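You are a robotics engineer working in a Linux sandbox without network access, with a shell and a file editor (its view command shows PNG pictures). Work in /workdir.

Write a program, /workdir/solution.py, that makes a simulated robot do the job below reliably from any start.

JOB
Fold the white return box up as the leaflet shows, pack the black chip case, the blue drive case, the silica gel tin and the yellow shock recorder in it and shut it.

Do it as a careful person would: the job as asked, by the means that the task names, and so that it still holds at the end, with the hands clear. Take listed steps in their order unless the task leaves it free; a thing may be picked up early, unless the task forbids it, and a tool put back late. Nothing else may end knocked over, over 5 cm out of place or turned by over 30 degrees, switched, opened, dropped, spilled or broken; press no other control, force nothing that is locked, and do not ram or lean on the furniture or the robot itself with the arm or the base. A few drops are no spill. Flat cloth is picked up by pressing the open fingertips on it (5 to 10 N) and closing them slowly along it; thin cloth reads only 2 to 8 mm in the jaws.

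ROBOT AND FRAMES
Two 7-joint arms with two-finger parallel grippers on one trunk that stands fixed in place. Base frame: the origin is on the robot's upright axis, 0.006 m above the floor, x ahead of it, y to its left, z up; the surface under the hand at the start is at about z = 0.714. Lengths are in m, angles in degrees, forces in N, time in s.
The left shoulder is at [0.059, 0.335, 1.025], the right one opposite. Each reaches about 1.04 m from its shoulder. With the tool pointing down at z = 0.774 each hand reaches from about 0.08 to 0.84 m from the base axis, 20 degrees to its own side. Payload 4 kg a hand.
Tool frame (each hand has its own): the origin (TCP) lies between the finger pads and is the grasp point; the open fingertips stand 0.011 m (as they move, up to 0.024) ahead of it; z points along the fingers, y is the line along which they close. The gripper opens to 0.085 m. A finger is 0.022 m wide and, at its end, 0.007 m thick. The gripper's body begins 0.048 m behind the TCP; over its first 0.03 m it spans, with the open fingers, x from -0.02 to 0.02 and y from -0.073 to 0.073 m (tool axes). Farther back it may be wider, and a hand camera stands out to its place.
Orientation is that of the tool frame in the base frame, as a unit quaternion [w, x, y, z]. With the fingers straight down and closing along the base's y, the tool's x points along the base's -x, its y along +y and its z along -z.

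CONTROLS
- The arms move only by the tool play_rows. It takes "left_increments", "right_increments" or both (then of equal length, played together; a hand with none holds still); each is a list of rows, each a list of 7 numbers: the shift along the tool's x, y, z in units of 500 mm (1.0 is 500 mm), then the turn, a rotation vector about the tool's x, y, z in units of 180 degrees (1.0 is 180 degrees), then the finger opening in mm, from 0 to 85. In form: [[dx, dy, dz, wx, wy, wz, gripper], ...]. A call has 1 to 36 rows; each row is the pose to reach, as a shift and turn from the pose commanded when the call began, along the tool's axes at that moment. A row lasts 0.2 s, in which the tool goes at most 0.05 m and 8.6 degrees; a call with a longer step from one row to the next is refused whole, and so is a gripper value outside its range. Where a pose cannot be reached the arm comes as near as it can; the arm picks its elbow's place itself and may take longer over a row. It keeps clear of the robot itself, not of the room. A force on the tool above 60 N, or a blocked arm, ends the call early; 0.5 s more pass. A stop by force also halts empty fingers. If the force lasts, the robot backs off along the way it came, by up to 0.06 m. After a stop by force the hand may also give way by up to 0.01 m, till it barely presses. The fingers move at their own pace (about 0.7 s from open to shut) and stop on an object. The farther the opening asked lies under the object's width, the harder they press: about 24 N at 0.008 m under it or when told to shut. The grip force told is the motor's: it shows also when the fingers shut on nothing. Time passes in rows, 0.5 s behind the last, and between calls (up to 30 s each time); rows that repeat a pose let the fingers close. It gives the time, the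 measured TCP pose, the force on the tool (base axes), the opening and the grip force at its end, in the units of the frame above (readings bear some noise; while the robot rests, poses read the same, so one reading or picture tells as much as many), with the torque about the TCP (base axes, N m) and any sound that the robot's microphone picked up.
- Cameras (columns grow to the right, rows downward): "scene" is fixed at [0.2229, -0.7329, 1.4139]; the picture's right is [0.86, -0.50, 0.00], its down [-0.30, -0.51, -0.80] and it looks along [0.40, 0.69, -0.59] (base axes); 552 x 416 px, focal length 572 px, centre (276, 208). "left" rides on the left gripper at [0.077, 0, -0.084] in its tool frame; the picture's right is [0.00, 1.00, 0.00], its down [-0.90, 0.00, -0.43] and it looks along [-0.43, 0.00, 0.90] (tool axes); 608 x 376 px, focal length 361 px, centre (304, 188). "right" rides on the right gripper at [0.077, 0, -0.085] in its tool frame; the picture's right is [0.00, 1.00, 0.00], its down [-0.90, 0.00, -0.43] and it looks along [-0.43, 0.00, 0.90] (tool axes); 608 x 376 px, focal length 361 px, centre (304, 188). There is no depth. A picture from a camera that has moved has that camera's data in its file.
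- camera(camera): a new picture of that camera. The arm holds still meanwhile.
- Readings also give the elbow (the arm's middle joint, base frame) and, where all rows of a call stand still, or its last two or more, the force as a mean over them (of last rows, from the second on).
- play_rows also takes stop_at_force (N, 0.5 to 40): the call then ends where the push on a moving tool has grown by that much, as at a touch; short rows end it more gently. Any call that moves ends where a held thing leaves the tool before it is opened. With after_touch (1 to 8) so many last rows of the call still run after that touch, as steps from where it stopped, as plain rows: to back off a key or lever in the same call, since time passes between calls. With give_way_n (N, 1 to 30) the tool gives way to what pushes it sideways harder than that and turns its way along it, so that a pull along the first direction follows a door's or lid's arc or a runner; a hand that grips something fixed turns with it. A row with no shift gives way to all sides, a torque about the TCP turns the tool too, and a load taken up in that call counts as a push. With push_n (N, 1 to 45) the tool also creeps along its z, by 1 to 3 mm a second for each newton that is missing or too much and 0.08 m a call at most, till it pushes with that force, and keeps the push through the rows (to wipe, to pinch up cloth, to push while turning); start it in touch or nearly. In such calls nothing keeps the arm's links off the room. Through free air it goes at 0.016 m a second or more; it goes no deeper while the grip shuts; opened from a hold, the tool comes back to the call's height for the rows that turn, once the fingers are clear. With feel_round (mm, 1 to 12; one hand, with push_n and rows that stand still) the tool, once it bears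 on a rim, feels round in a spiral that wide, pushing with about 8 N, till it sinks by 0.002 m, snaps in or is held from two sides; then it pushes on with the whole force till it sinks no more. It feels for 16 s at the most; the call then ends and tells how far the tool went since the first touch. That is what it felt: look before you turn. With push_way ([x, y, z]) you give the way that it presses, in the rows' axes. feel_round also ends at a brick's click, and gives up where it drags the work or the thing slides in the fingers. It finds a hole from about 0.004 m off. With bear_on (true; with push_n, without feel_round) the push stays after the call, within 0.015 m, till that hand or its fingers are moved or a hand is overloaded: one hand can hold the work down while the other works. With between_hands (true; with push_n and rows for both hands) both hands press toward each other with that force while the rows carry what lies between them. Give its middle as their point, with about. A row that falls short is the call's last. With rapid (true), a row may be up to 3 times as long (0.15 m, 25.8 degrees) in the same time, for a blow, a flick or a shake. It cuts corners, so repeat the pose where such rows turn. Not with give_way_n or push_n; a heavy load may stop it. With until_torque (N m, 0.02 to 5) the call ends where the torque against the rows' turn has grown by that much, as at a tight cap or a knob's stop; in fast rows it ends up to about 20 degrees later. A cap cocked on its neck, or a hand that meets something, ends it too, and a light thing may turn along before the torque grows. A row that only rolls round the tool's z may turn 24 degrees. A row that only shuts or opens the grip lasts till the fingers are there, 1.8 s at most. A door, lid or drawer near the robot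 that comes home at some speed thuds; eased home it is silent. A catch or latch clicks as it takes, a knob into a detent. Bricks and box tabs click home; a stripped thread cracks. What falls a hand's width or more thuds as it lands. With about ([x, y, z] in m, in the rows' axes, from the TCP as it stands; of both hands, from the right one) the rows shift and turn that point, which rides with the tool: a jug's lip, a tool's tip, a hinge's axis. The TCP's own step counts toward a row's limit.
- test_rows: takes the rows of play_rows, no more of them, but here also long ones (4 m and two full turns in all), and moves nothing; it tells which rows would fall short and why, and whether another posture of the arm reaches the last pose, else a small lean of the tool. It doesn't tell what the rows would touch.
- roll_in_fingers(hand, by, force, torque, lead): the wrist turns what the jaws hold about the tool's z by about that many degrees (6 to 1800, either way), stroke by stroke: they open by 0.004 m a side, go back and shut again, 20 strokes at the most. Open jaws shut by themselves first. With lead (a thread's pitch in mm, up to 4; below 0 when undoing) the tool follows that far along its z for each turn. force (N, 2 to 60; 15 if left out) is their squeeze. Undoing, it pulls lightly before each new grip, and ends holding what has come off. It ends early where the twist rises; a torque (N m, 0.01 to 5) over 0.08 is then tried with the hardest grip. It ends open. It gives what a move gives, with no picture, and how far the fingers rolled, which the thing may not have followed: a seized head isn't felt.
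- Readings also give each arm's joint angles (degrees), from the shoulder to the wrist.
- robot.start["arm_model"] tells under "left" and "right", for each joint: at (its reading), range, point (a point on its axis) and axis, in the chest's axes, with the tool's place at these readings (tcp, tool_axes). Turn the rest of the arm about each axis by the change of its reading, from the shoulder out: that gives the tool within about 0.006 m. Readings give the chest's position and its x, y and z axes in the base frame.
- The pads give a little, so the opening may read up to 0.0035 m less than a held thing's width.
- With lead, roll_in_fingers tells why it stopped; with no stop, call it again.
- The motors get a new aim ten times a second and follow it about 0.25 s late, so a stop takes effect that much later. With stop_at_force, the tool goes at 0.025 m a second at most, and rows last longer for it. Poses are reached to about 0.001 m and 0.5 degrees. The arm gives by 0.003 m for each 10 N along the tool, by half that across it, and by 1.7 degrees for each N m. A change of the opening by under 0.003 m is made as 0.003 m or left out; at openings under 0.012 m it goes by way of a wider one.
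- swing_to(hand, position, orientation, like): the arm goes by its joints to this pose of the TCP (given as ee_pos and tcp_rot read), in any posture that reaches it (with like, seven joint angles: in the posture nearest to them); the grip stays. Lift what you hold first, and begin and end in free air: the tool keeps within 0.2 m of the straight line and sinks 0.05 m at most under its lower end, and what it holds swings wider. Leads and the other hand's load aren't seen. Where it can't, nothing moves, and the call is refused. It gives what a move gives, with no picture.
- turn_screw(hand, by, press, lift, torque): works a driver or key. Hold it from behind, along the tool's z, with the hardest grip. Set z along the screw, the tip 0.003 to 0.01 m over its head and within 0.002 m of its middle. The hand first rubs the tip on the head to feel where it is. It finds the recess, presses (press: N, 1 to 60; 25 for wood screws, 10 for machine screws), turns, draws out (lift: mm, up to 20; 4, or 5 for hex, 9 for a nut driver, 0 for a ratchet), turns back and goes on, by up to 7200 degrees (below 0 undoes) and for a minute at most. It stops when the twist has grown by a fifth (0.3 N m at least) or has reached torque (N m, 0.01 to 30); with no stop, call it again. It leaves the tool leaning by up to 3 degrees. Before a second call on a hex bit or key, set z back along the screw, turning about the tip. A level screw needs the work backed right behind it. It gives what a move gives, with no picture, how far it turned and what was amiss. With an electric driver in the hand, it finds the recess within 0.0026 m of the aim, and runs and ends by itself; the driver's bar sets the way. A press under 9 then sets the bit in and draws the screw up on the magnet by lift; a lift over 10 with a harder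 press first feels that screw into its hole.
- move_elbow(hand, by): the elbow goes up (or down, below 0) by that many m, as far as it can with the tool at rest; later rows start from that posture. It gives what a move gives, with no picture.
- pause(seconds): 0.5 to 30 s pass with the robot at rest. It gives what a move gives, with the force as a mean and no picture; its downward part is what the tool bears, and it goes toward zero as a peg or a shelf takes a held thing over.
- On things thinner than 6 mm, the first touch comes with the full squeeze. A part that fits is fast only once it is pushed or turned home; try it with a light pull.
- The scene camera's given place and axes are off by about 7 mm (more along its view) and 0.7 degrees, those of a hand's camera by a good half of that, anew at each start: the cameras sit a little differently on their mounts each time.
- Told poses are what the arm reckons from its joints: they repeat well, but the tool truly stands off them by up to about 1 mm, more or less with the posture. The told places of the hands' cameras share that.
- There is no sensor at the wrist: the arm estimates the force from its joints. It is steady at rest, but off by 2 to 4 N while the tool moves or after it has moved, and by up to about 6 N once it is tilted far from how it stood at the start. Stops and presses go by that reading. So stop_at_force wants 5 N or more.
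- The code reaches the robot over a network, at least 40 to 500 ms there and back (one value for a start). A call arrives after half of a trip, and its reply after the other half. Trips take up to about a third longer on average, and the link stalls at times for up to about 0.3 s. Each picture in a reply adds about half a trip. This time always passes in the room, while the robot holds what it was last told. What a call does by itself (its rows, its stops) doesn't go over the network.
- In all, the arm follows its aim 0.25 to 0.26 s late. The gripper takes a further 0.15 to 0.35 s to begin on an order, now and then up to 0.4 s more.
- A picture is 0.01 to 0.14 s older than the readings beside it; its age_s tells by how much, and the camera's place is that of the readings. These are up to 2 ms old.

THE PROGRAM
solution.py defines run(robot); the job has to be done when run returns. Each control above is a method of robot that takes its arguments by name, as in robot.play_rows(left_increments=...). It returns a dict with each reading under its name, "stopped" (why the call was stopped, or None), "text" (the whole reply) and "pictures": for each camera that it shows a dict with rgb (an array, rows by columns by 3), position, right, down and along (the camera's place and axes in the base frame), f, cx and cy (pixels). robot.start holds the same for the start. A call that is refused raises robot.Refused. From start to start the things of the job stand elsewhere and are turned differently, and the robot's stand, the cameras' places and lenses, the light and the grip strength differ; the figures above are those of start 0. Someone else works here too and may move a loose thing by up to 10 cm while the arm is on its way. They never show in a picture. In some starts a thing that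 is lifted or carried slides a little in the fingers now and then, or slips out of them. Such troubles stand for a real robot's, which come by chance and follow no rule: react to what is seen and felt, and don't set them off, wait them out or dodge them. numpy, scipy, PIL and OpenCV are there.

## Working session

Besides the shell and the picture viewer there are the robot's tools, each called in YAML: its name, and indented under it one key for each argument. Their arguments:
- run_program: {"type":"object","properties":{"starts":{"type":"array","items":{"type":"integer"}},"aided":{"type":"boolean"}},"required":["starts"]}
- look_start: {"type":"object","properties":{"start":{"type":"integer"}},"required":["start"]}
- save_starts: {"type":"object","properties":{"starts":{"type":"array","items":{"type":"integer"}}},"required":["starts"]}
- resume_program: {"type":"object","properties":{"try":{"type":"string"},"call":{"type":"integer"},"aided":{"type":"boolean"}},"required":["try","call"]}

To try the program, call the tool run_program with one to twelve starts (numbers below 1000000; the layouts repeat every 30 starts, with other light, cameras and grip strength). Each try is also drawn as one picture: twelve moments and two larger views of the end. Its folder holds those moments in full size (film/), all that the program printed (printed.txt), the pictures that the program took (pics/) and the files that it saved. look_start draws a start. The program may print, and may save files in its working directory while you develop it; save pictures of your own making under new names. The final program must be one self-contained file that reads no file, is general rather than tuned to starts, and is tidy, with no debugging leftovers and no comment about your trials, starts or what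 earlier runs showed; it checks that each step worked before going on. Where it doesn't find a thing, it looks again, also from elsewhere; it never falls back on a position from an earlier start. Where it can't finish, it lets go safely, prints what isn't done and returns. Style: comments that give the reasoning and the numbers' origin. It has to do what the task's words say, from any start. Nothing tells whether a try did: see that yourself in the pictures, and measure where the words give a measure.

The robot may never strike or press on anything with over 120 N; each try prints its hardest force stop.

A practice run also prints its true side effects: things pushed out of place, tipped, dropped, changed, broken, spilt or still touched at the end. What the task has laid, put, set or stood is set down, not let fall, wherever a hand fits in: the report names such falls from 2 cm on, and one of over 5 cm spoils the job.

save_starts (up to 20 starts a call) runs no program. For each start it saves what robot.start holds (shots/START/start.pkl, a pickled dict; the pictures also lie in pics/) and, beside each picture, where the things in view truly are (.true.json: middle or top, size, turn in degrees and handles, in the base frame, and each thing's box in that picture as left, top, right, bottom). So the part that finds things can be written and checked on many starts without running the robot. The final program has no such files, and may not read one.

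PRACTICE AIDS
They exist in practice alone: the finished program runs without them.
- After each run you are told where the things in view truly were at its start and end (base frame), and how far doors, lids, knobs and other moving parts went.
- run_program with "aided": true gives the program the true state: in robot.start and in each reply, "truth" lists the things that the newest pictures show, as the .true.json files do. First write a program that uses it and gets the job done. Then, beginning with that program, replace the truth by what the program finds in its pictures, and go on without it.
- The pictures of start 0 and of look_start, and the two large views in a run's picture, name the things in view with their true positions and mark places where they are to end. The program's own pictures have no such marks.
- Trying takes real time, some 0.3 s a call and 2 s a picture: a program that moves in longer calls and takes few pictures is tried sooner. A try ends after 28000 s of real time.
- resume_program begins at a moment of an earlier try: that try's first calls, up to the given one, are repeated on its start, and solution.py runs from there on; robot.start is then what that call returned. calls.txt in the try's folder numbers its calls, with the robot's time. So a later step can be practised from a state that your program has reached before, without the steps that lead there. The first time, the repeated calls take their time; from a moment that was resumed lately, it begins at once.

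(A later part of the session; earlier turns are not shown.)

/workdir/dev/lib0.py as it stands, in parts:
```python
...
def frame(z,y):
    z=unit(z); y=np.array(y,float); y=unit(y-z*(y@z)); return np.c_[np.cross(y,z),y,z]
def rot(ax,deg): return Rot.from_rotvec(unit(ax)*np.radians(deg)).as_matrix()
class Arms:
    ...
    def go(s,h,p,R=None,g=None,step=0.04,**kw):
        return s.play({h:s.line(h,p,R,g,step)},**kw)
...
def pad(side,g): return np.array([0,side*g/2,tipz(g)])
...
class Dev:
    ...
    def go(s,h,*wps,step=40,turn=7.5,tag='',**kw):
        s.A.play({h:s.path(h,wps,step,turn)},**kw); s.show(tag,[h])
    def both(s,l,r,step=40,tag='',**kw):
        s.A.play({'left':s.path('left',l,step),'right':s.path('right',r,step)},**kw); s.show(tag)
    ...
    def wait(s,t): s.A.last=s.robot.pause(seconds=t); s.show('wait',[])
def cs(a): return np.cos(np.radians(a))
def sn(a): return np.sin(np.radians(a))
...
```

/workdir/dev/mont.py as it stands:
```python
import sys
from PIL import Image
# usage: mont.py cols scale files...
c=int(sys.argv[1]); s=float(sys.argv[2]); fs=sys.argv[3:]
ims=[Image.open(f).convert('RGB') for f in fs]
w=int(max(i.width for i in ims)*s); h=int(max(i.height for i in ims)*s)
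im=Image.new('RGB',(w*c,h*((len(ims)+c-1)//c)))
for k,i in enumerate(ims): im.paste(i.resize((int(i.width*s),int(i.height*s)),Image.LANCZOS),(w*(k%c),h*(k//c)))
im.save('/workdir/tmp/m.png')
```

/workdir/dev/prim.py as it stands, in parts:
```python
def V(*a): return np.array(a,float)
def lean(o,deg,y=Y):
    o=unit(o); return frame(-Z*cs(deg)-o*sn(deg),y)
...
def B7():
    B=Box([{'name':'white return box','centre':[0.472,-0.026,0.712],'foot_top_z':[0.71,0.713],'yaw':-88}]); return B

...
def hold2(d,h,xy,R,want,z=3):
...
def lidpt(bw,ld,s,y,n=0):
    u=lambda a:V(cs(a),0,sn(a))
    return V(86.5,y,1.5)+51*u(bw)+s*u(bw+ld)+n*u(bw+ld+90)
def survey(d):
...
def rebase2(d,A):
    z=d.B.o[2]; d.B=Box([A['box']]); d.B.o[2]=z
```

resume_program:
  try: "036_start7"
  call: 180
  aided: true

```text
start 7: the program ran to its end; ended at 443 s after 31 calls; force stops 0; side effects: none; picture: runs/037_start7/film.png
truly, at the start (base frame, m): white return box middle [0.472, -0.026, 0.712], turned -88.0 degrees; black chip case middle [0.285, -0.227, 0.719], turned 82.0 degrees; white return box inside top [0.474, -0.026, 0.713], turned -88.0 degrees; blue drive case middle [0.394, -0.236, 0.719], turned -150.0 degrees; silica gel tin middle [0.53, -0.228, 0.719], turned -90.0 degrees; yellow shock recorder middle [0.636, -0.23, 0.719], turned 154.0 degrees; folded blue t-shirt middle [0.446, -0.462, 0.74], turned -92.0 degrees; folded blue t-shirt middle [0.464, -0.458, 0.719], turned -95.0 degrees; white return box front wall middle [0.36, -0.03, 0.712], turned to -0.0 degrees (shut 90.0, open 0.0); white return box wall top middle [0.331, -0.031, 0.712], turned to -0.0 degrees (shut 90.0, open 0.0); white return box inner wall middle [0.302, -0.032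, 0.712], turned to -0.0 degrees (shut 90.0, open 0.0); white return box left front ear middle [0.355, 0.097, 0.712], turned to -0.0 degrees (shut 90.0, open 0.0); white return box left side middle [0.467, 0.101, 0.712], turned to 0.0 degrees (shut 90.0, open 0.0); white return box right front ear middle [0.364, -0.157, 0.712], turned to -0.0 degrees (shut 90.0, open 0.0); return box leaflet middle [0.807, -0.439, 0.843], turned -96.0 degrees; white return box right side middle [0.476, -0.153, 0.712], turned to 0.0 degrees (shut 90.0, open 0.0)
truly, at the end (base frame, m): white return box middle [0.458, -0.022, 0.712], turned -84.0 degrees; black chip case middle [0.426, 0.016, 0.722], turned 4.0 degrees; white return box inside top [0.46, -0.022, 0.713], turned -84.0 degrees; blue drive case middle [0.49, 0.019, 0.722], turned -176.0 degrees; silica gel tin middle [0.43, -0.068, 0.722], turned -85.0 degrees; yellow shock recorder middle [0.494, -0.064, 0.722], turned -176.0 degrees; white return box left lid wing middle [0.544, 0.097, 0.832], turned to 48.8 degrees (shut 90.0, open 0.0); white return box right lid wing middle [0.567, -0.121, 0.832], turned to 48.9 degrees (shut 90.0, open 0.0); white return box lid flap middle [0.56, -0.011, 0.933], turned to 0.0 degrees (shut 90.0, open 0.0); white return box lid middle [0.57, -0.01, 0.831], turned to 48.4 degrees (shut 90.0, open 0.0); white return box right side middle [0.469, -0.123, 0.738], turned to 89.9 degrees (shut 90.0, open 0.0); white return box left side middle [0.447, 0.078, 0.738], turned to 91.5 degrees (shut 90.0, open 0.0); white return box right back ear middle [0.546, -0.086, 0.737], turned to 94.8 degrees (shut 90.0, open 0.0); white return box left back ear middle [0.53, 0.058, 0.737], turned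 to 95.2 degrees (shut 90.0, open 0.0); white return box wall top middle [0.375, -0.031, 0.763], turned to 91.9 degrees (shut 90.0, open 0.0); white return box back wall middle [0.561, -0.011, 0.731], turned to 47.3 degrees (shut 90.0, open 0.0)
truly, parts that move: white return box front wall turns from 90 (shut) to 0 (open) degrees: -0 at the start, -0 to 90.5 on the way, 89.5 at the end; white return box wall top turns from 90 (shut) to 0 (open) degrees: -0 at the start, -0 to 93.4 on the way, 91.9 at the end; white return box inner wall turns from 90 (shut) to 0 (open) degrees: -0 at the start, -0 to 98.2 on the way, 87.3 at the end; white return box left front ear turns from 90 (shut) to 0 (open) degrees: -0 at the start, -0 to 90.1 on the way, 89.6 at the end; white return box left side turns from 90 (shut) to 0 (open) degrees: 0 at the start, 0 to 91.6 on the way, 91.5 at the end; white return box right front ear turns from 90 (shut) to 0 (open) degrees: -0 at the start, -0 to -0 on the way, -0 at the end; white return box right side turns from 90 (shut) to 0 (open) degrees: 0 at the start, 0 to 90 on the way, 89.9 at the end; white return box left back ear turns from 90 (shut) to 0 (open) degrees: 75.7 at the start, 75.7 to 160.8 on the way, 95.2 at the end
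```

```bash
cd /workdir && r=$(ls -d runs/* | tail -1); cat $r/log.txt; tail -3 $r/calls.txt; python3 dev/mont.py 3 0.7 $(ls $r/pics/*.png | tail -12)
```

```text
resume 394.2 394.2
395s  r:[-84.2 -65.8 33.6] F[1 2 -0] g30 box[0 0 2]0/0 LW=3 WT=92 FW=90 IW=87 RS=90 LID=39 LS=92 LFE=90  
398s  r:[-0.4 -229.8 150.3] F[-0 2 -1] g30 box[-2 0 2]1/0 LBE=94 BW=91  
{'LW': 3.1, 'LID': 37.2, 'RW': 0.0, 'FL': 0.0, 'BW': 90.6} ('[-2 0 2]', 1.0)
400s  l:[-22.1 108.4 72.5] F[-0 2 22] g0 box[-5 -1 3]4/0 LW=-3 LID=82 RW=-4  
{'LW': -3.0, 'LID': 81.9, 'FL': 0.0, 'RW': -3.8, 'BW': 90.6} ('[-5 -1 3]', 4.0)
411s wait box[-5 -1 3]3/1  
414s  l:[149.3 111.8 143.1] F[1 1 -1] g0 box[-5 -1 2]3/0 LW=0 LID=48 RW=-1 BW=50  
416s  l:[159.9 211.3 192.8] F[2 -1 -2] g0  
418s wait  
420s  l:[100.2 149.4 329.8] F[2 2 1] g61 r:[99.7 -149.7 329.8] F[0 1 -0] g60  
{'FL': 0.0, 'LW': 0.1, 'RW': -1.2, 'LID': 48.2, 'BW': 49.9} ('[-5 -1 2]', 3.0)
423s  l:[102.7 127.0 158.2] F[2 -0 -0] g61 r:[103.0 -125.2 158.1] F[-0 0 -1] g60 box[0 0 2]0/0 RBE=95  
427s pinch l:[102.7 126.5 158.2] F[1 -1 -0] g3 r:[102.8 -125.5 157.9] F[1 2 1] g3 box[0 1 2]0/0  
429s  l:[80.5 116.3 155.0] F[1 1 0] g3 r:[79.7 -116.5 154.6] F[2 -0 1] g3 box[-2 0 2]0/0 LW=48 RW=48  
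432s  l:[73.0 96.9 153.9] F[0 4 2] g3 r:[72.5 -96.8 153.8] F[1 -3 0] g3 box[-3 0 2]0/0 LW=91 RW=91 LID=50 BW=48  
{'LW': 90.7, 'RW': 90.6, 'FL': 0.0, 'LID': 49.8, 'BW': 48.2} ('[-3 0 2]', 0.0)
438s wait  
440s  l:[80.0 116.6 154.4] F[0 2 -0] g3 r:[80.1 -115.9 154.0] F[0 0 1] g3 RW=49 LW=49  
442s  l:[80.2 116.5 154.6] F[0 1 -0] g40 r:[80.0 -116.0 154.1] F[0 1 -0] g40  
442s  l:[44.6 142.6 191.5] F[2 -1 1] g40 r:[43.5 -142.9 192.0] F[1 1 -0] g40  
{'LW': 48.8, 'RW': 48.9, 'FL': 0.0, 'LID': 48.4, 'BW': 47.3} ('[-3 0 2]', 0.0)
209 442.6 s camera
210 442.7 s camera
211 442.8 s camera
```

View /workdir/tmp/m.png

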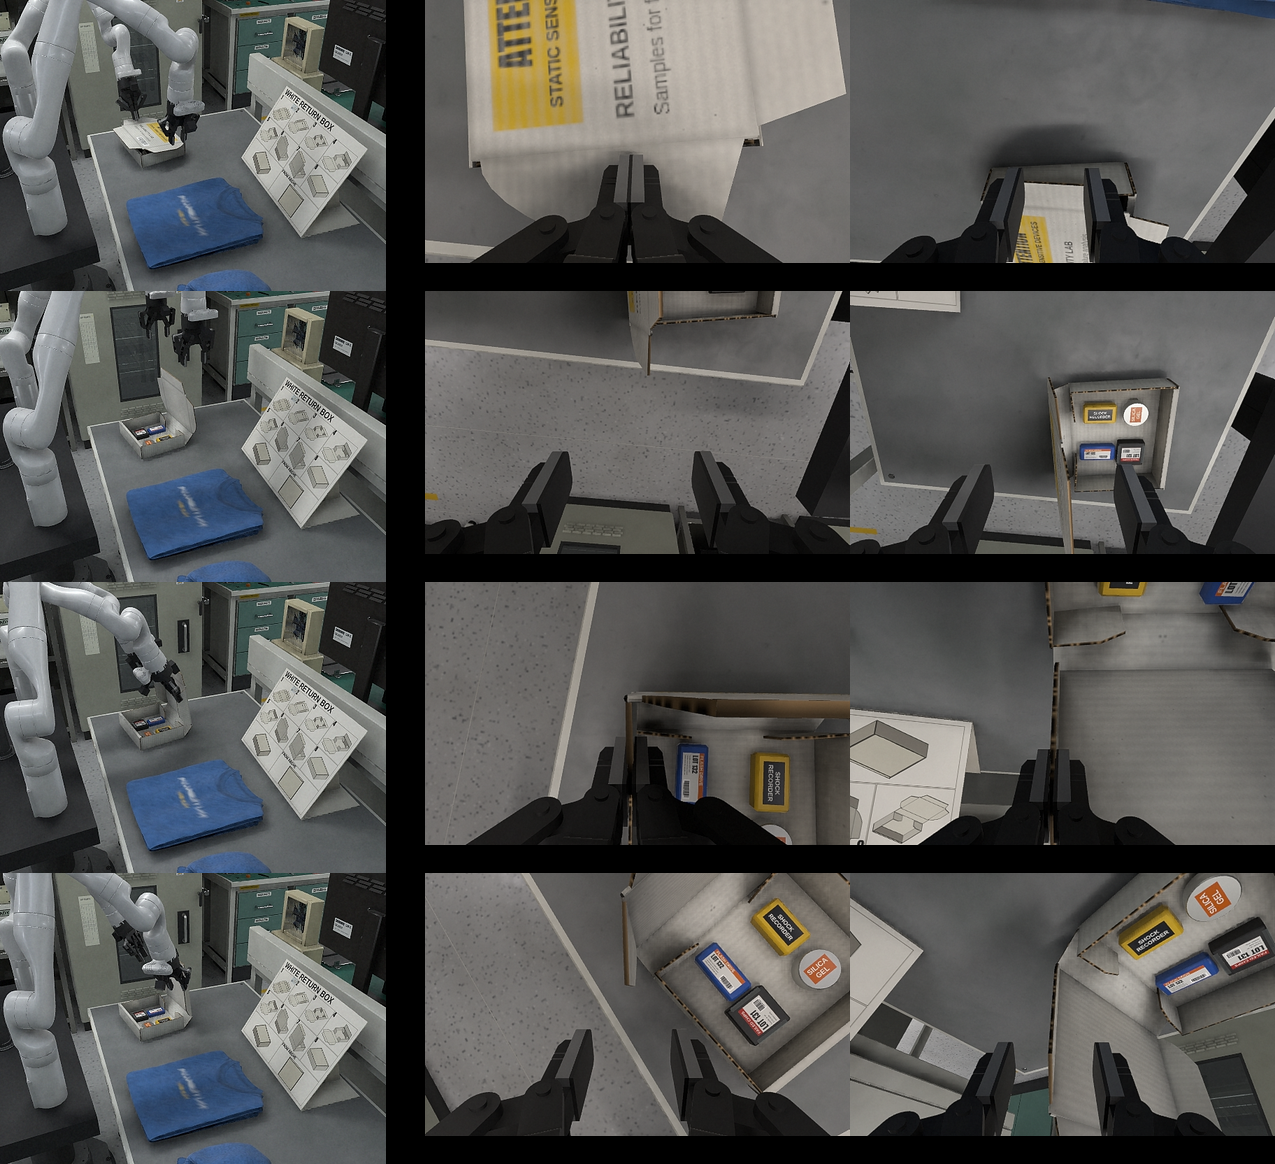

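```bash
cd /workdir && cat > dev/e14.py <<'E'
def main(robot):
    d=Dev(robot,B7()); A=survey(d); rebase2(d,A)
    bw,ld=A['BW'],A['LID']
    U=V(cs(bw+ld),0,sn(bw+ld)); N=V(-U[2],0,U[0])
    def W(k,a,s=115,out=0,gam=35,r=28,back=None):
        R=frame(-U*cs(gam)-k*Y*sn(gam),N)
        n=r*sn(a)-np.interp(a,[50,90,180],[7,4,-1.5]); y=96.7+r*cs(a)+1.5*sn(a)+out
        g=n+1.5+(np.interp(a,[100,130],[14,0]) if back is None else back)
        return (lidpt(bw,ld,s,k*y,n),R,g,pad(1,g)+[-11*k*np.sign(R[1,0]),0,0])
    B=lambda *L,**kw:d.both([W(1,*x) for x in L],[W(-1,*x) for x in L],**kw)
    B((49,165,60),(49,115,40),(49,115,20))
    B(*[(a,) for a in np.arange(49,101,8)],step=8)
    B(*[(a,) for a in np.arange(105,136,5)])
    B(*[(a,) for a in np.arange(140,166,5)],(165,),(165,)); survey(d)
    d.wait(8)
    B(*[(a,115,0,35,28,10) for a in np.arange(160,80,-10)],(90,115,40,35,28,10)); 
    d.both([([100,170,330],lean(Y,0,-X),60)],[([100,-170,330],lean(Y,0,-X),0)])
    A=survey(d); rebase2(d,A)
    bw,ld=A['BW'],A['LID']
    def Fl(a,r,g):
        t=bw+ld+a; U=V(cs(t),0,sn(t)); N=V(-U[2],0,U[0])
        return (lidpt(bw,ld,163.3,0)+r*U,frame(-U,N),g,pad(0,0))
    h='left'
    d.go('right',[0,-250,200])
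    d.go(h,Fl(0,80,50),Fl(0,10,50)); d.go(h,*[Fl(0,10,0)]*4,tag='pinch')
    d.go(h,*[Fl(a,10,0) for a in np.arange(7,64,7)]); survey(d); d.wait(5)
    d.go(h,*[Fl(a,10,0) for a in np.arange(56,27,-7)]); d.go(h,*[Fl(28,10,40)]*3); d.go(h,Fl(28,80,40)); 
    A=survey(d); rebase2(d,A)
    d.go(h,([100,50,330],D,0),[190,50,330])
    hold2(d,'right',(-82,-70),lean(-Y,40,-X),[0,0,20],z=54)
    R=lean(Y,15,-X)
    d.go(h,([190,20,100],R),[170,20,40])
    for x in (140,125,110,100,93):
        d.go(h,[x,20,40],step=5); survey(d)
    d.wait(5)
    d.go(h,[140,20,40],step=5); survey(d)
E
cat runs/037_start7/state.txt dev/lib0.py dev/prim.py dev/e14.py > solution.py
```

```text
(no output)
```

resume_program:
  try: "037_start7"
  call: 208
  aided: true

```text
start 7: the program ran to its end; ended at 491 s after 31 calls; force stops 0; side effects: none; picture: runs/038_start7/film.png
truly, at the start (base frame, m): white return box middle [0.472, -0.026, 0.712], turned -88.0 degrees; black chip case middle [0.285, -0.227, 0.719], turned 82.0 degrees; white return box inside top [0.474, -0.026, 0.713], turned -88.0 degrees; blue drive case middle [0.394, -0.236, 0.719], turned -150.0 degrees; silica gel tin middle [0.53, -0.228, 0.719], turned -90.0 degrees; yellow shock recorder middle [0.636, -0.23, 0.719], turned 154.0 degrees; folded blue t-shirt middle [0.446, -0.462, 0.74], turned -92.0 degrees; folded blue t-shirt middle [0.464, -0.458, 0.719], turned -95.0 degrees; white return box front wall middle [0.36, -0.03, 0.712], turned to -0.0 degrees (shut 90.0, open 0.0); white return box wall top middle [0.331, -0.031, 0.712], turned to -0.0 degrees (shut 90.0, open 0.0); white return box inner wall middle [0.302, -0.032, 0.712], turned to -0.0 degrees (shut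 90.0, open 0.0); white return box left front ear middle [0.355, 0.097, 0.712], turned to -0.0 degrees (shut 90.0, open 0.0); white return box left side middle [0.467, 0.101, 0.712], turned to 0.0 degrees (shut 90.0, open 0.0); white return box right front ear middle [0.364, -0.157, 0.712], turned to -0.0 degrees (shut 90.0, open 0.0); return box leaflet middle [0.807, -0.439, 0.843], turned -96.0 degrees; white return box right side middle [0.476, -0.153, 0.712], turned to 0.0 degrees (shut 90.0, open 0.0)
truly, at the end (base frame, m): white return box middle [0.539, 0.001, 0.712], turned -80.0 degrees; black chip case middle [0.48, 0.035, 0.722], turned 10.0 degrees; white return box inside top [0.541, 0.001, 0.713], turned -80.0 degrees; blue drive case middle [0.54, 0.039, 0.722], turned -171.0 degrees; silica gel tin middle [0.492, -0.049, 0.722], turned -80.0 degrees; yellow shock recorder middle [0.544, -0.045, 0.722], turned -172.0 degrees; white return box lid flap middle [0.633, 0.017, 0.933], turned to 1.5 degrees (shut 90.0, open 0.0); white return box lid middle [0.646, 0.019, 0.832], turned to 48.1 degrees (shut 90.0, open 0.0); white return box left lid wing middle [0.612, 0.125, 0.833], turned to 49.2 degrees (shut 90.0, open 0.0); white return box right lid wing middle [0.65, -0.092, 0.833], turned to 49.1 degrees (shut 90.0, open 0.0); white return box right side middle [0.556, -0.099, 0.738], turned to 89.9 degrees (shut 90.0, open 0.0); folded blue t-shirt middle [0.446, -0.462, 0.74], turned -92.0 degrees; folded blue t-shirt middle [0.464, -0.458, 0.719], turned -95.0 degrees; white return box right back ear middle [0.631, -0.058, 0.737], turned to 94.7 degrees (shut 90.0, open 0.0); white return box wall top middle [0.457, -0.014, 0.763], turned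 to 91.8 degrees (shut 90.0, open 0.0); white return box inner wall middle [0.46, -0.013, 0.738], turned to 87.4 degrees (shut 90.0, open 0.0)
truly, parts that move: white return box front wall turns from 90 (shut) to 0 (open) degrees: -0 at the start, -0 to 89.6 on the way, 89.5 at the end; white return box wall top turns from 90 (shut) to 0 (open) degrees: -0 at the start, -0 to 93.2 on the way, 91.8 at the end; white return box inner wall turns from 90 (shut) to 0 (open) degrees: -0 at the start, -0 to 87.4 on the way, 87.4 at the end; white return box left front ear turns from 90 (shut) to 0 (open) degrees: -0 at the start, -0 to 89.6 on the way, 89.6 at the end; white return box left side turns from 90 (shut) to 0 (open) degrees: 0 at the start, 0 to 91.5 on the way, 91.5 at the end; white return box right front ear turns from 90 (shut) to 0 (open) degrees: -0 at the start, -0 to 89.6 on the way, 89.6 at the end; white return box right side turns from 90 (shut) to 0 (open) degrees: 0 at the start, 0 to 90 on the way, 89.9 at the end; white return box left lid wing turns from 90 (shut) to 0 (open) degrees: 3.4 at the start, -3 to 90.7 on the way, 49.2 at the end
```

```bash
cd /workdir && r=$(ls -d runs/* | tail -1); cat $r/log.txt; tail -3 $r/calls.txt; python3 dev/mont.py 4 0.7 $(ls $r/pics/*scene.png | tail -10)  $(ls $r/pics/*left.png | tail -2)
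```

```text
resume 442.5 442.5
{'LW': 48.8, 'RW': 48.9, 'FL': 0.0, 'LID': 48.4, 'BW': 47.3} ('[-14 4 2]', 4.0)
446s  l:[95.7 135.9 152.3] F[0 0 1] g30 r:[95.4 -135.2 151.6] F[1 1 -1] g30 box[0 0 2]0/0 RW=49 LW=49 LID=48 RBE=95 LBE=95 RS=90 LS=92 BW=47 WT=92  
449s  l:[85.8 96.5 150.9] F[-0 4 -0] g40 r:[85.3 -96.0 150.6] F[1 -3 -0] g39 LID=53 BW=56  
451s  l:[91.2 77.4 152.1] F[0 1 -1] g19 r:[90.9 -77.8 151.4] F[1 1 -0] g21 box[-2 8 2]4/0  
454s  l:[101.5 69.5 152.9] F[-0 1 -2] g10 r:[101.2 -69.9 152.7] F[-0 0 -1] g9  
{'RW': 49.1, 'LW': 49.2, 'LID': 52.9, 'FL': 0.0, 'BW': 56.2} ('[-2 8 2]', 4.0)
463s wait  
466s  l:[86.1 138.3 151.6] F[-0 0 2] g35 r:[85.3 -137.8 150.7] F[2 2 0] g37 LID=49 BW=50  
467s  l:[100.2 169.8 330.5] F[3 -1 0] g60 r:[100.3 -170.2 329.5] F[0 2 0] g0  
{'FL': 0.0, 'LW': 49.2, 'RW': 49.1, 'LID': 48.8, 'BW': 50.5} ('[-2 8 2]', 4.0)
469s  r:[-0.6 -249.7 199.7] F[0 2 0] g0 box[0 0 2]0/0 IW=87  
472s  l:[91.1 -0.7 212.2] F[1 -0 2] g50  
474s pinch l:[91.1 -0.5 211.9] F[1 -0 2] g3  
476s  l:[82.6 -1.2 205.4] F[1 1 1] g3 box[146 -0 33]0/21 FL=14 LID=62 FW=90 LFE=90 BW=65  
{'FL': 14.0, 'LID': 61.7, 'RW': 49.1, 'LW': 49.2, 'BW': 65.0} ('[146 1 33]', 0.0)
482s wait box[146 1 33]0/21  
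484s  l:[86.6 -1.2 210.2] F[2 1 1] g3 box[86 0 11]0/6 FL=2 LID=53  
486s  l:[87.0 -0.9 210.2] F[2 2 1] g40 box[85 0 2]0/0 LID=55 BW=63  
487s  l:[44.0 -0.3 266.5] F[3 -0 -0] g40 LID=48  
{'FL': 1.5, 'LID': 48.1, 'RW': 49.1, 'LW': 49.2} ('[85 0 2]', 0.0)
OUT OF REACH ['left hand out of reach, approached as far as the arm can: row 14 (row 14: joint 4, 6 at its end (1 is at the shoulder); short by 0.006 m and 0.0 degrees)']
237 487.2 s camera
238 487.3 s camera
239 491.1 s play_rows
```

View /workdir/tmp/m.png

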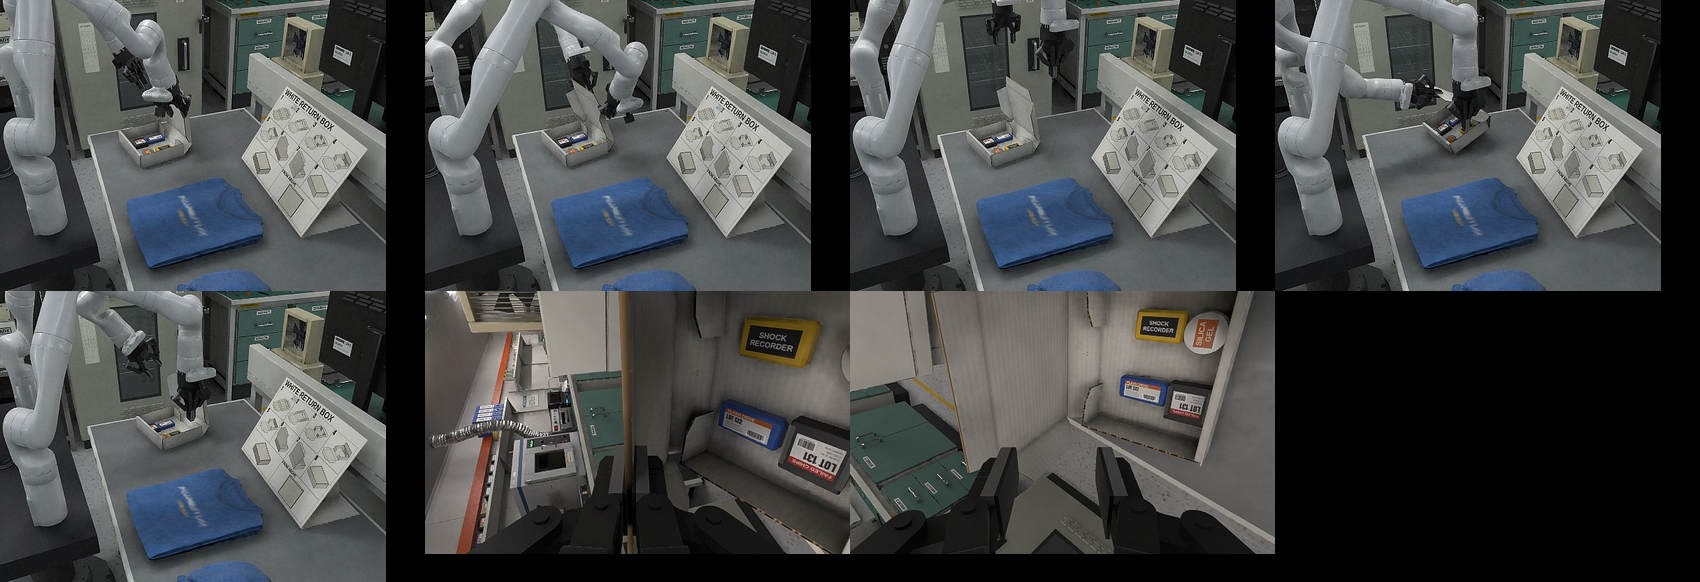

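```bash
cd /workdir && cat > dev/e15.py <<'E'
def main(robot):
    d=Dev(robot,B7()); A=survey(d); rebase2(d,A)
    bw,ld=A['BW'],A['LID']
    U=V(cs(bw+ld),0,sn(bw+ld)); N=V(-U[2],0,U[0])
    def W(k,a,s=126,g=0,r=32,gam=22):
        Q=rot(U,k*a)
        return (lidpt(bw,ld,s,k*96.7)+Q@(k*r*Y),Q@frame(-U*cs(gam)-k*Y*sn(gam),k*N),g,pad(0,0))
    B=lambda *L,**kw:d.both([W(1,*x) for x in L],[W(-1,*x) for x in L],**kw)
    d.go('right',*[([30,-180,260],rot(Z,a)@D) for a in (90,180,230)])
    B((49,170,40,60),(49,126,40)); B(*[(49,)]*4,tag='pinch')
    for h,k in(('left',1),('right',-1)):
        d.go(h,*[W(k,a) for a in np.arange(56,134,7)])
        for a in (140,147,154,161): d.go(h,W(k,a))
        survey(d); d.wait(10)
        d.go(h,*[W(k,a) for a in np.arange(154,69 if k>0 else 95,-7)])
    d.go('left',*[W(1,a) for a in (77,84,91,98,105,112,105,98)])
    B(*[(98,126,24)]*3); B((98,165,24,70))
    A=survey(d); rebase2(d,A)
    d.go('right',*[([-60,-180,260],rot(Z,a)@D) for a in (180,90)])
    d.go('left',([50,100,300],rot(Z,90)@D))
    hold2(d,'right',(-82,-70),lean(-Y,40,-X),[0,0,20],z=54)
    A=survey(d); rebase2(d,A)
    bw,ld=A['BW'],A['LID']
    def Fl(a,r,g,back=0):
        t=bw+ld+a-back; U=V(cs(t),0,sn(t)); N=V(-U[2],0,U[0])
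        return (lidpt(bw-back*.55,ld-back*.45,163.3,20)+r*U,frame(-U,N),g,pad(0,0))
    h='left'
    d.go(h,Fl(0,80,50),Fl(0,14,50)); d.go(h,*[Fl(0,14,0)]*4,tag='pinch')
    d.go(h,*[Fl(a,14,0) for a in np.arange(7,57,7)])
    d.go(h,*[Fl(56+a,14,0,a) for a in np.arange(7,57,7)]); survey(d); d.wait(8)
    d.go(h,*[Fl(56+a,14,0,a) for a in np.arange(49,6,-7)]); d.go(h,*[Fl(63,14,24,7)]*3); d.go(h,Fl(63,70,24,7)); 
    A=survey(d); rebase2(d,A)
    d.go(h,[30,150,280],([100,180,200],D,0),[180,150,150])
    R=lean(Y,15,-X)
    d.go(h,([190,20,100],R),[170,20,40])
    for x in (140,125,110,100,93):
        d.go(h,[x,20,40],step=5); survey(d)
    d.wait(5)
    d.go(h,[140,20,40],step=5); survey(d)
E
cat runs/037_start7/state.txt dev/lib0.py dev/prim.py dev/e15.py > solution.py
```

```text
(no output)
```

resume_program:
  try: "037_start7"
  call: 208
  aided: true

```text
start 7: the program ran to its end; ended at 565 s after 82 calls; force stops 0; side effects: none; picture: runs/039_start7/film.png
truly, at the start (base frame, m): white return box middle [0.472, -0.026, 0.712], turned -88.0 degrees; black chip case middle [0.285, -0.227, 0.719], turned 82.0 degrees; white return box inside top [0.474, -0.026, 0.713], turned -88.0 degrees; blue drive case middle [0.394, -0.236, 0.719], turned -150.0 degrees; silica gel tin middle [0.53, -0.228, 0.719], turned -90.0 degrees; yellow shock recorder middle [0.636, -0.23, 0.719], turned 154.0 degrees; folded blue t-shirt middle [0.446, -0.462, 0.74], turned -92.0 degrees; folded blue t-shirt middle [0.464, -0.458, 0.719], turned -95.0 degrees; white return box front wall middle [0.36, -0.03, 0.712], turned to -0.0 degrees (shut 90.0, open 0.0); white return box wall top middle [0.331, -0.031, 0.712], turned to -0.0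 degrees (shut 90.0, open 0.0); white return box inner wall middle [0.302, -0.032, 0.712], turned to -0.0 degrees (shut 90.0, open 0.0); white return box left front ear middle [0.355, 0.097, 0.712], turned to -0.0 degrees (shut 90.0, open 0.0); white return box left side middle [0.467, 0.101, 0.712], turned to 0.0 degrees (shut 90.0, open 0.0); white return box right front ear middle [0.364, -0.157, 0.712], turned to -0.0 degrees (shut 90.0, open 0.0); return box leaflet middle [0.807, -0.439, 0.843], turned -96.0 degrees; white return box right side middle [0.476, -0.153, 0.712], turned to 0.0 degrees (shut 90.0, open 0.0)
truly, at the end (base frame, m): white return box middle [0.399, -0.082, 0.712], turned -99.0 degrees; black chip case middle [0.387, -0.03, 0.722], turned -11.0 degrees; white return box inside top [0.401, -0.083, 0.713], turned -99.0 degrees; blue drive case middle [0.446, -0.048, 0.722], turned 169.0 degrees; silica gel tin middle [0.361, -0.118, 0.722], turned -102.0 degrees; yellow shock recorder middle [0.428, -0.13, 0.722], turned 167.0 degrees; white return box left lid wing middle [0.543, -0.008, 0.824], turned to 89.9 degrees (shut 90.0, open 0.0); white return box right side middle [0.383, -0.182, 0.738], turned to 89.9 degrees (shut 90.0, open 0.0); white return box wall top middle [0.317, -0.068, 0.763], turned to 94.1 degrees (shut 90.0, open 0.0); white return box inner wall middle [0.321, -0.069, 0.737], turned to 85.1 degrees (shut 90.0, open 0.0); white return box front wall middle [0.314, -0.068, 0.738], turned to 89.5 degrees (shut 90.0, open 0.0); white return box left back ear middle [0.491, -0.024, 0.737], turned to 94.6 degrees (shut 90.0, open 0.0); white return box right back ear middle [0.467, -0.168, 0.737], turned to 94.9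 degrees (shut 90.0, open 0.0); white return box lid middle [0.545, -0.107, 0.817], turned to 48.2 degrees (shut 90.0, open 0.0); white return box back wall middle [0.507, -0.1, 0.725], turned to 29.7 degrees (shut 90.0, open 0.0); white return box left side middle [0.416, 0.017, 0.738], turned to 91.5 degrees (shut 90.0, open 0.0)
truly, parts that move: white return box front wall turns from 90 (shut) to 0 (open) degrees: -0 at the start, -0 to 90.5 on the way, 89.5 at the end; white return box wall top turns from 90 (shut) to 0 (open) degrees: -0 at the start, -0 to 94.4 on the way, 94.1 at the end; white return box inner wall turns from 90 (shut) to 0 (open) degrees: -0 at the start, -0 to 87.3 on the way, 85.1 at the end; white return box left front ear turns from 90 (shut) to 0 (open) degrees: -0 at the start, -0 to 90.1 on the way, 90 at the end; white return box left side turns from 90 (shut) to 0 (open) degrees: 0 at the start, 0 to 91.5 on the way, 91.5 at the end; white return box right front ear turns from 90 (shut) to 0 (open) degrees: -0 at the start, -0 to 90 on the way, 89.6 at the end; white return box right side turns from 90 (shut) to 0 (open) degrees: 0 at the start, 0 to 89.9 on the way, 89.9 at the end; white return box left lid wing turns from 90 (shut) to 0 (open) degrees: 48.8 at the start, 48.8 to 151 on the way, 89.9 at the end
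```

```bash
cd /workdir && r=$(ls -d runs/* | tail -1); cat $r/log.txt; tail -3 $r/calls.txt; python3 dev/mont.py 4 0.7 $(ls $r/pics/*scene.png | tail -12)
```

```text
resume 442.5 442.5
{'LW': 48.8, 'RW': 48.9, 'FL': 0.0, 'LID': 48.4, 'BW': 47.3} ('[-14 4 2]', 4.0)
449s  r:[30.2 -180.0 260.3] F[0 0 -1] g40 box[0 0 2]0/0 LW=49 RW=49 LID=48 LS=92 LBE=95 WT=92 BW=47 IW=87 FW=90  
451s  l:[84.4 117.6 161.8] F[1 -0 1] g40 r:[84.1 -117.4 161.2] F[1 -0 1] g40 RBE=95 RS=90  
453s pinch l:[84.5 117.7 161.9] F[1 -1 1] g3 r:[84.0 -117.2 161.4] F[1 0 1] g3  
456s  l:[84.2 75.1 162.6] F[-0 2 1] g3 box[-0 -2 2]1/0 LW=132 FL=-6  
457s  l:[87.4 71.9 163.2] F[-1 2 -0] g3 box[-0 -3 2]1/0 LW=139 FL=-16  
457s  l:[88.9 69.5 163.3] F[-3 2 1] g3 box[-1 -5 2]1/0 RW=51 LW=144 FL=-25  
458s  l:[92.8 66.8 163.6] F[-5 3 2] g3 LW=151 FL=-46  
459s  l:[92.9 63.5 163.3] F[-13 4 3] g4 box[-0 -14 3]3/1 RW=54 BW=46  
{'RW': 54.4, 'LW': 150.9, 'FL': -45.7, 'LID': 48.7, 'BW': 45.7} ('[-0 -14 3]', 3.0)
470s wait box[-1 -14 3]3/1  
473s  l:[78.9 108.0 161.8] F[2 3 3] g3 box[-5 1 2]0/0 RW=49 LW=70 FL=-23 LFE=90  
476s  r:[83.3 -75.0 161.5] F[-2 -3 2] g3 box[-6 2 2]-1/0 RW=132  
477s  r:[86.6 -72.5 161.9] F[-4 -2 0] g3 RW=139  
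478s  r:[90.2 -70.0 162.1] F[-2 -4 0] g3 box[-5 2 2]0/0 RW=146 FL=-27  
478s  r:[92.8 -67.8 162.7] F[-7 -3 1] g3 box[-5 3 2]-1/0 RW=152 FL=-44  
480s  r:[93.4 -65.3 162.4] F[-13 -4 1] g4 box[-3 10 3]-3/1 LW=74  
{'LW': 74.5, 'RW': 151.6, 'FL': -44.8, 'LID': 49.5, 'BW': 44.2} ('[-3 10 3]', -3.0)
491s wait box[-4 10 3]-3/1 BW=44  
493s  r:[77.0 -92.6 161.5] F[1 -0 0] g3 box[-7 -0 2]0/0 LW=70 RW=98 FL=-23 RFE=90  
495s  l:[77.5 92.5 161.7] F[3 3 -0] g3 box[-8 -0 2]0/0 LW=98  
497s  l:[76.8 91.8 161.6] F[3 1 -0] g24 r:[77.0 -92.5 161.1] F[-1 -0 -0] g24 box[-8 -1 2]0/0 RW=90 LW=90  
498s  l:[34.9 87.1 196.9] F[1 -0 1] g24 r:[35.6 -87.1 196.6] F[1 0 -0] g24  
{'RW': 90.4, 'LW': 90.0, 'FL': -23.4, 'LID': 47.8} ('[-8 -1 2]', 0.0)
502s  r:[-60.4 -180.1 259.4] F[-0 2 -2] g24 box[0 0 2]0/0  
505s  l:[49.8 100.4 300.1] F[3 -0 -1] g24  
508s  r:[-82.6 -69.6 68.9] F[-1 1 -0] g0  
509s hold r:[-81.6 -69.7 60.2] F[-3 -3 33] g0  
510s hold r:[-82.4 -69.8 60.2] F[2 6 18] g0  
511s hold r:[-81.5 -69.8 60.4] F[-2 1 20] g0  
{'FL': -23.4, 'RW': 90.4, 'LW': 90.0, 'BW': 43.8, 'LID': 47.8} ('[0 0 2]', 0.0)
512s  l:[118.2 19.5 214.6] F[1 1 1] g50  
516s pinch l:[117.7 19.6 214.0] F[1 2 2] g3 FL=-1  
520s  l:[106.6 18.9 207.4] F[0 -1 2] g3 box[1 -0 2]0/0 FL=55 LID=50 BW=42  
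522s  l:[257.5 19.0 114.1] F[-2 1 1] g3 FL=111 LID=25 BW=10  
{'FL': 111.3, 'LID': 25.2, 'LW': 89.9, 'RW': 90.3, 'BW': 10.4} ('[1 -0 2]', 0.0)
531s wait  
534s  l:[129.2 19.7 204.3] F[3 4 0] g3 box[1 1 2]0/0 FL=62 LID=47 BW=38  
535s  l:[129.0 19.7 204.6] F[3 2 1] g24 box[1 -0 2]0/0 BW=32  
536s  l:[81.5 19.7 233.9] F[1 1 1] g24 BW=29  
{'FL': 62.5, 'LID': 45.5, 'LW': 89.9, 'RW': 90.3, 'BW': 28.9} ('[1 -0 2]', 0.0)
544s  l:[180.3 150.2 150.1] F[2 1 1] g0 box[0 0 2]0/0  
547s  l:[177.3 20.7 47.3] F[10 1 6] g0 box[20 -34 2]-20/0 LW=101 WT=94 IW=85 LID=91 BW=15  
549s  l:[138.8 19.8 40.0] F[0 -1 1] g0 box[-27 -42 2]-18/0 LW=90 LID=58 BW=30  
{'LW': 90.0, 'LID': 57.5, 'BW': 30.4, 'RW': 90.4} ('[-27 -42 2]', -18.0)
552s  l:[124.7 20.0 39.5] F[2 0 0] g0 box[-33 -45 2]-17/0 BW=34  
{'LW': 90.0, 'LID': 56.1, 'BW': 33.9, 'RW': 90.4} ('[-33 -45 2]', -17.0)
553s  l:[109.4 20.1 39.2] F[4 -1 -0] g0 box[-46 -48 2]-16/0 LID=55  
{'LW': 90.0, 'LID': 55.3, 'BW': 35.0, 'RW': 90.3} ('[-46 -48 2]', -16.0)
555s  l:[99.4 19.8 39.3] F[2 -0 -0] g0 box[-56 -51 2]-15/0 BW=36  
{'LW': 89.9, 'LID': 54.4, 'BW': 35.7} ('[-56 -51 2]', -15.0)
556s  l:[92.7 20.4 39.9] F[3 0 -0] g0 box[-58 -52 2]-15/0 BW=38  
{'LW': 89.9, 'BW': 37.5, 'LID': 55.0} ('[-58 -52 2]', -15.0)
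562s wait  
565s  l:[139.1 20.7 39.2] F[2 -0 -1] g0 LID=48 BW=30  
{'LW': 89.9, 'LID': 48.2, 'BW': 29.7} ('[-58 -52 2]', -15.0)
288 564.8 s camera
289 565.0 s camera
290 565.1 s camera
```

View /workdir/tmp/m.png

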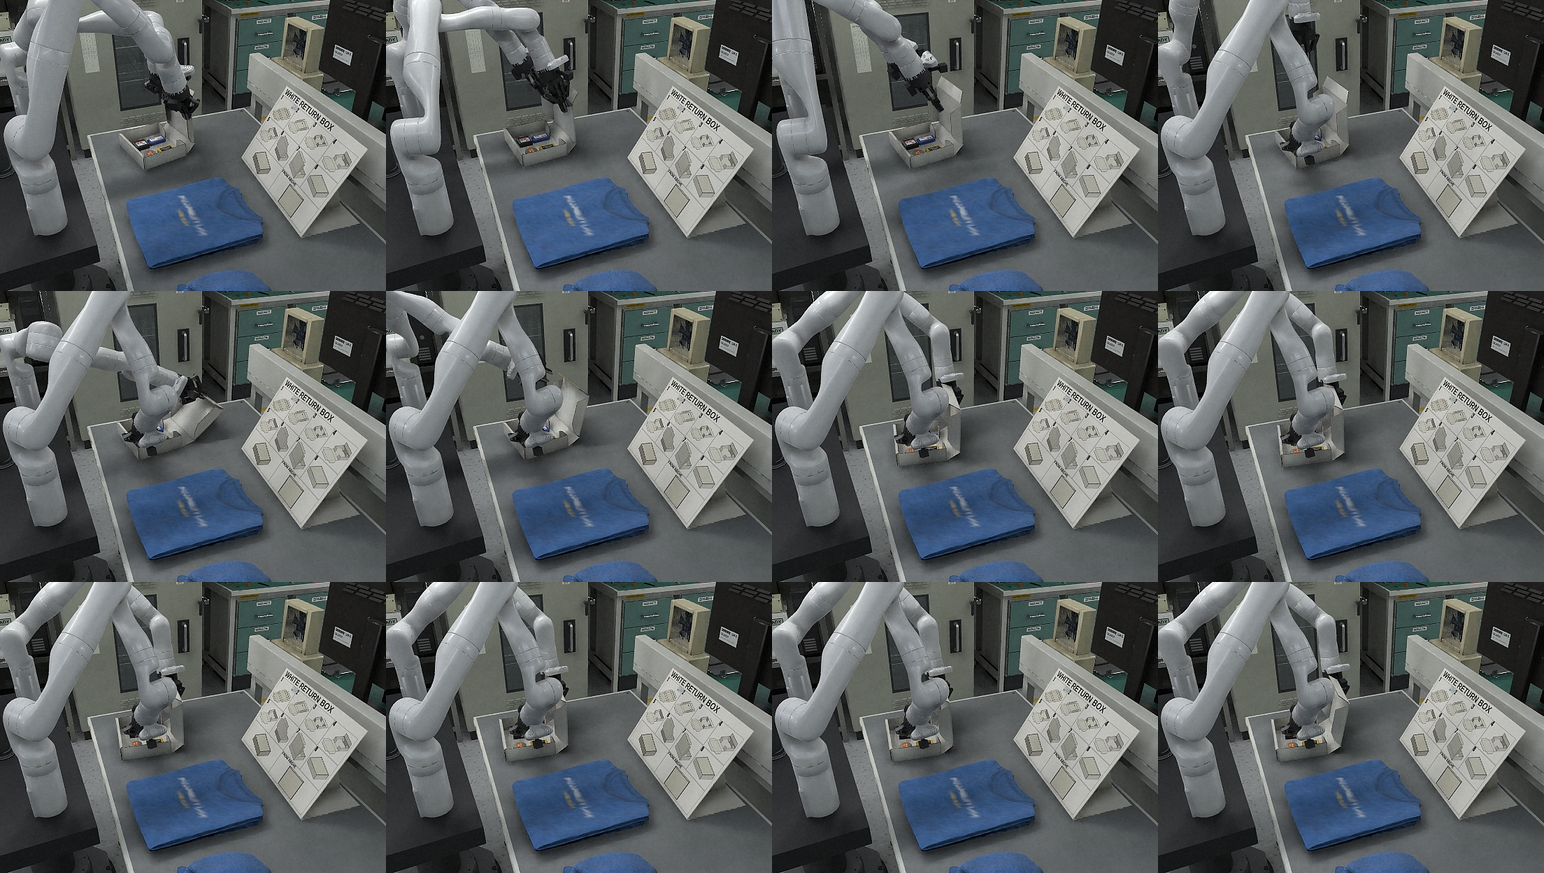

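```bash
cd /workdir && grep " 53[5-7]\." runs/039_start7/calls.txt; cat > dev/e16.py <<'E'
def main(robot):
    d=Dev(robot,B7()); A=survey(d); rebase2(d,A)
    h='left'; R=lean(Y,35,-X)
    d.go(h,[30,150,280],([100,200,200],R,0),[195,170,30])
    d.go(h,[195,0,30])
    for x,z in ((150,30),(130,35),(115,40),(103,42),(93,42),(88,42)):
        d.go(h,[x,0,z],step=5); survey(d)
    d.wait(10)
    d.go(h,[140,0,42],step=5); survey(d)
E
cat runs/039_start7/state.txt dev/lib0.py dev/prim.py dev/e16.py > solution.py
```

```text
259 535.4 s play_rows
260 536.4 s play_rows
261 536.4 s camera
262 536.6 s camera
263 536.7 s camera
```

resume_program:
  try: "039_start7"
  call: 260
  aided: true

```text
start 7: the program ran to its end; ended at 570 s after 34 calls; force stops 0; side effects: none; picture: runs/040_start7/film.png
truly, at the start (base frame, m): white return box middle [0.472, -0.026, 0.712], turned -88.0 degrees; black chip case middle [0.285, -0.227, 0.719], turned 82.0 degrees; white return box inside top [0.474, -0.026, 0.713], turned -88.0 degrees; blue drive case middle [0.394, -0.236, 0.719], turned -150.0 degrees; silica gel tin middle [0.53, -0.228, 0.719], turned -90.0 degrees; yellow shock recorder middle [0.636, -0.23, 0.719], turned 154.0 degrees; folded blue t-shirt middle [0.446, -0.462, 0.74], turned -92.0 degrees; folded blue t-shirt middle [0.464, -0.458, 0.719], turned -95.0 degrees; white return box front wall middle [0.36, -0.03, 0.712], turned to -0.0 degrees (shut 90.0, open 0.0); white return box wall top middle [0.331, -0.031, 0.712], turned to -0.0 degrees (shut 90.0, open 0.0); white return box inner wall middle [0.302, -0.032, 0.712], turned to -0.0 degrees (shut 90.0, open 0.0); white return box left front ear middle [0.355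, 0.097, 0.712], turned to -0.0 degrees (shut 90.0, open 0.0); white return box left side middle [0.467, 0.101, 0.712], turned to 0.0 degrees (shut 90.0, open 0.0); white return box right front ear middle [0.364, -0.157, 0.712], turned to -0.0 degrees (shut 90.0, open 0.0); return box leaflet middle [0.807, -0.439, 0.843], turned -96.0 degrees; white return box right side middle [0.476, -0.153, 0.712], turned to 0.0 degrees (shut 90.0, open 0.0)
truly, at the end (base frame, m): white return box middle [0.394, -0.099, 0.712], turned -91.0 degrees; black chip case middle [0.368, -0.052, 0.722], turned -3.0 degrees; white return box inside top [0.396, -0.099, 0.713], turned -91.0 degrees; blue drive case middle [0.433, -0.06, 0.722], turned 175.0 degrees; silica gel tin middle [0.362, -0.138, 0.722], turned -92.0 degrees; yellow shock recorder middle [0.427, -0.144, 0.722], turned 176.0 degrees; white return box wall top middle [0.311, -0.097, 0.763], turned to 93.9 degrees (shut 90.0, open 0.0); white return box left lid wing middle [0.53, -0.004, 0.824], turned to 89.6 degrees (shut 90.0, open 0.0); white return box inner wall middle [0.314, -0.097, 0.737], turned to 85.2 degrees (shut 90.0, open 0.0); white return box front wall middle [0.307, -0.097, 0.738], turned to 89.5 degrees (shut 90.0, open 0.0); white return box right side middle [0.392, -0.2, 0.738], turned to 89.9 degrees (shut 90.0, open 0.0); white return box right back ear middle [0.473, -0.173, 0.737], turned to 94.8 degrees (shut 90.0, open 0.0); white return box lid middle [0.547, -0.102, 0.816], turned to 45.6 degrees (shut 90.0, open 0.0); white return box left back ear middle [0.476, -0.028, 0.737], turned to 95.3 degrees (shut 90.0, open 0.0); white return box left side middle [0.396, 0.002, 0.738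], turned to 91.5 degrees (shut 90.0, open 0.0); white return box back wall middle [0.503, -0.101, 0.724], turned to 29.2 degrees (shut 90.0, open 0.0)
truly, parts that move: white return box front wall turns from 90 (shut) to 0 (open) degrees: -0 at the start, -0 to 90.5 on the way, 89.5 at the end; white return box wall top turns from 90 (shut) to 0 (open) degrees: -0 at the start, -0 to 93.9 on the way, 93.9 at the end; white return box inner wall turns from 90 (shut) to 0 (open) degrees: -0 at the start, -0 to 87.3 on the way, 85.2 at the end; white return box left front ear turns from 90 (shut) to 0 (open) degrees: -0 at the start, -0 to -0 on the way, -0 at the end; white return box left side turns from 90 (shut) to 0 (open) degrees: 0 at the start, 0 to 91.5 on the way, 91.5 at the end; white return box right front ear turns from 90 (shut) to 0 (open) degrees: -0 at the start, -0 to 90.1 on the way, 89.6 at the end; white return box right side turns from 90 (shut) to 0 (open) degrees: 0 at the start, 0 to 89.9 on the way, 89.9 at the end; white return box left lid wing turns from 90 (shut) to 0 (open) degrees: 48.8 at the start, 48.8 to 151 on the way, 89.6 at the end
```

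```bash
cd /workdir && r=$(ls -d runs/* | tail -1); cat $r/log.txt; tail -3 $r/calls.txt; python3 dev/mont.py 4 0.7 $(ls $r/pics/*scene.png | tail -4) $(ls $r/pics/*left.png | tail -4)
```

```text
resume 536.4 536.4
{'FL': 62.5, 'LID': 45.5, 'LW': 89.9, 'RW': 90.3, 'BW': 28.9} ('[-21 3 2]', 4.0)
544s  l:[195.6 170.5 31.3] F[-1 0 -0] g0 box[0 0 2]0/0 RFE=90 WT=92 RS=90 IW=87 FW=90 LW=90 LBE=95 RBE=95 LID=46 BW=29 LS=92 RW=90 FL=62  
545s  l:[195.1 0.8 30.8] F[1 2 1] g0 box[19 -29 2]-17/0 BW=46 LID=65  
548s  l:[163.1 9.4 35.8] F[16 8 4] g0 box[14 -30 3]-17/1 LBE=99 BW=64 RW=89 LID=60 RBE=103  
{'LW': 89.5, 'BW': 64.3, 'RW': 88.6, 'LID': 59.6, 'FL': 62.5} ('[14 -30 3]', -17.0)
550s  l:[129.6 -0.2 35.6] F[1 0 0] g0 box[-38 -54 2]-11/0 WT=94 IW=85 BW=43 LID=54  
{'LW': 89.6, 'BW': 42.6, 'LID': 53.5} ('[-38 -54 2]', -11.0)
552s  l:[114.9 0.0 40.1] F[1 0 -1] g0 box[-46 -59 2]-10/0 LBE=95 RBE=95  
{'LW': 89.6, 'BW': 42.9, 'LID': 53.4} ('[-46 -59 2]', -10.0)
554s  l:[102.6 -0.4 42.2] F[2 -0 -1] g0 box[-52 -63 2]-9/0 BW=39 LID=51  
{'LW': 89.6, 'BW': 39.3, 'LID': 50.8} ('[-52 -63 2]', -9.0)
555s  l:[93.0 -0.1 42.2] F[2 0 -1] g0 box[-59 -66 2]-8/0  
{'LW': 89.6, 'LID': 50.8, 'BW': 39.1} ('[-59 -66 2]', -8.0)
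556s  l:[87.2 -0.6 42.1] F[2 1 -0] g0 box[-65 -69 2]-7/0  
{'LW': 89.6, 'LID': 50.6, 'BW': 38.9} ('[-65 -69 2]', -7.0)
567s wait  
570s  l:[139.7 -0.4 41.8] F[-0 1 -2] g0 LID=46 BW=29  
{'LW': 89.6, 'LID': 45.6, 'BW': 29.2} ('[-65 -69 2]', -7.0)
292 570.0 s camera
293 570.2 s camera
294 570.3 s camera
```

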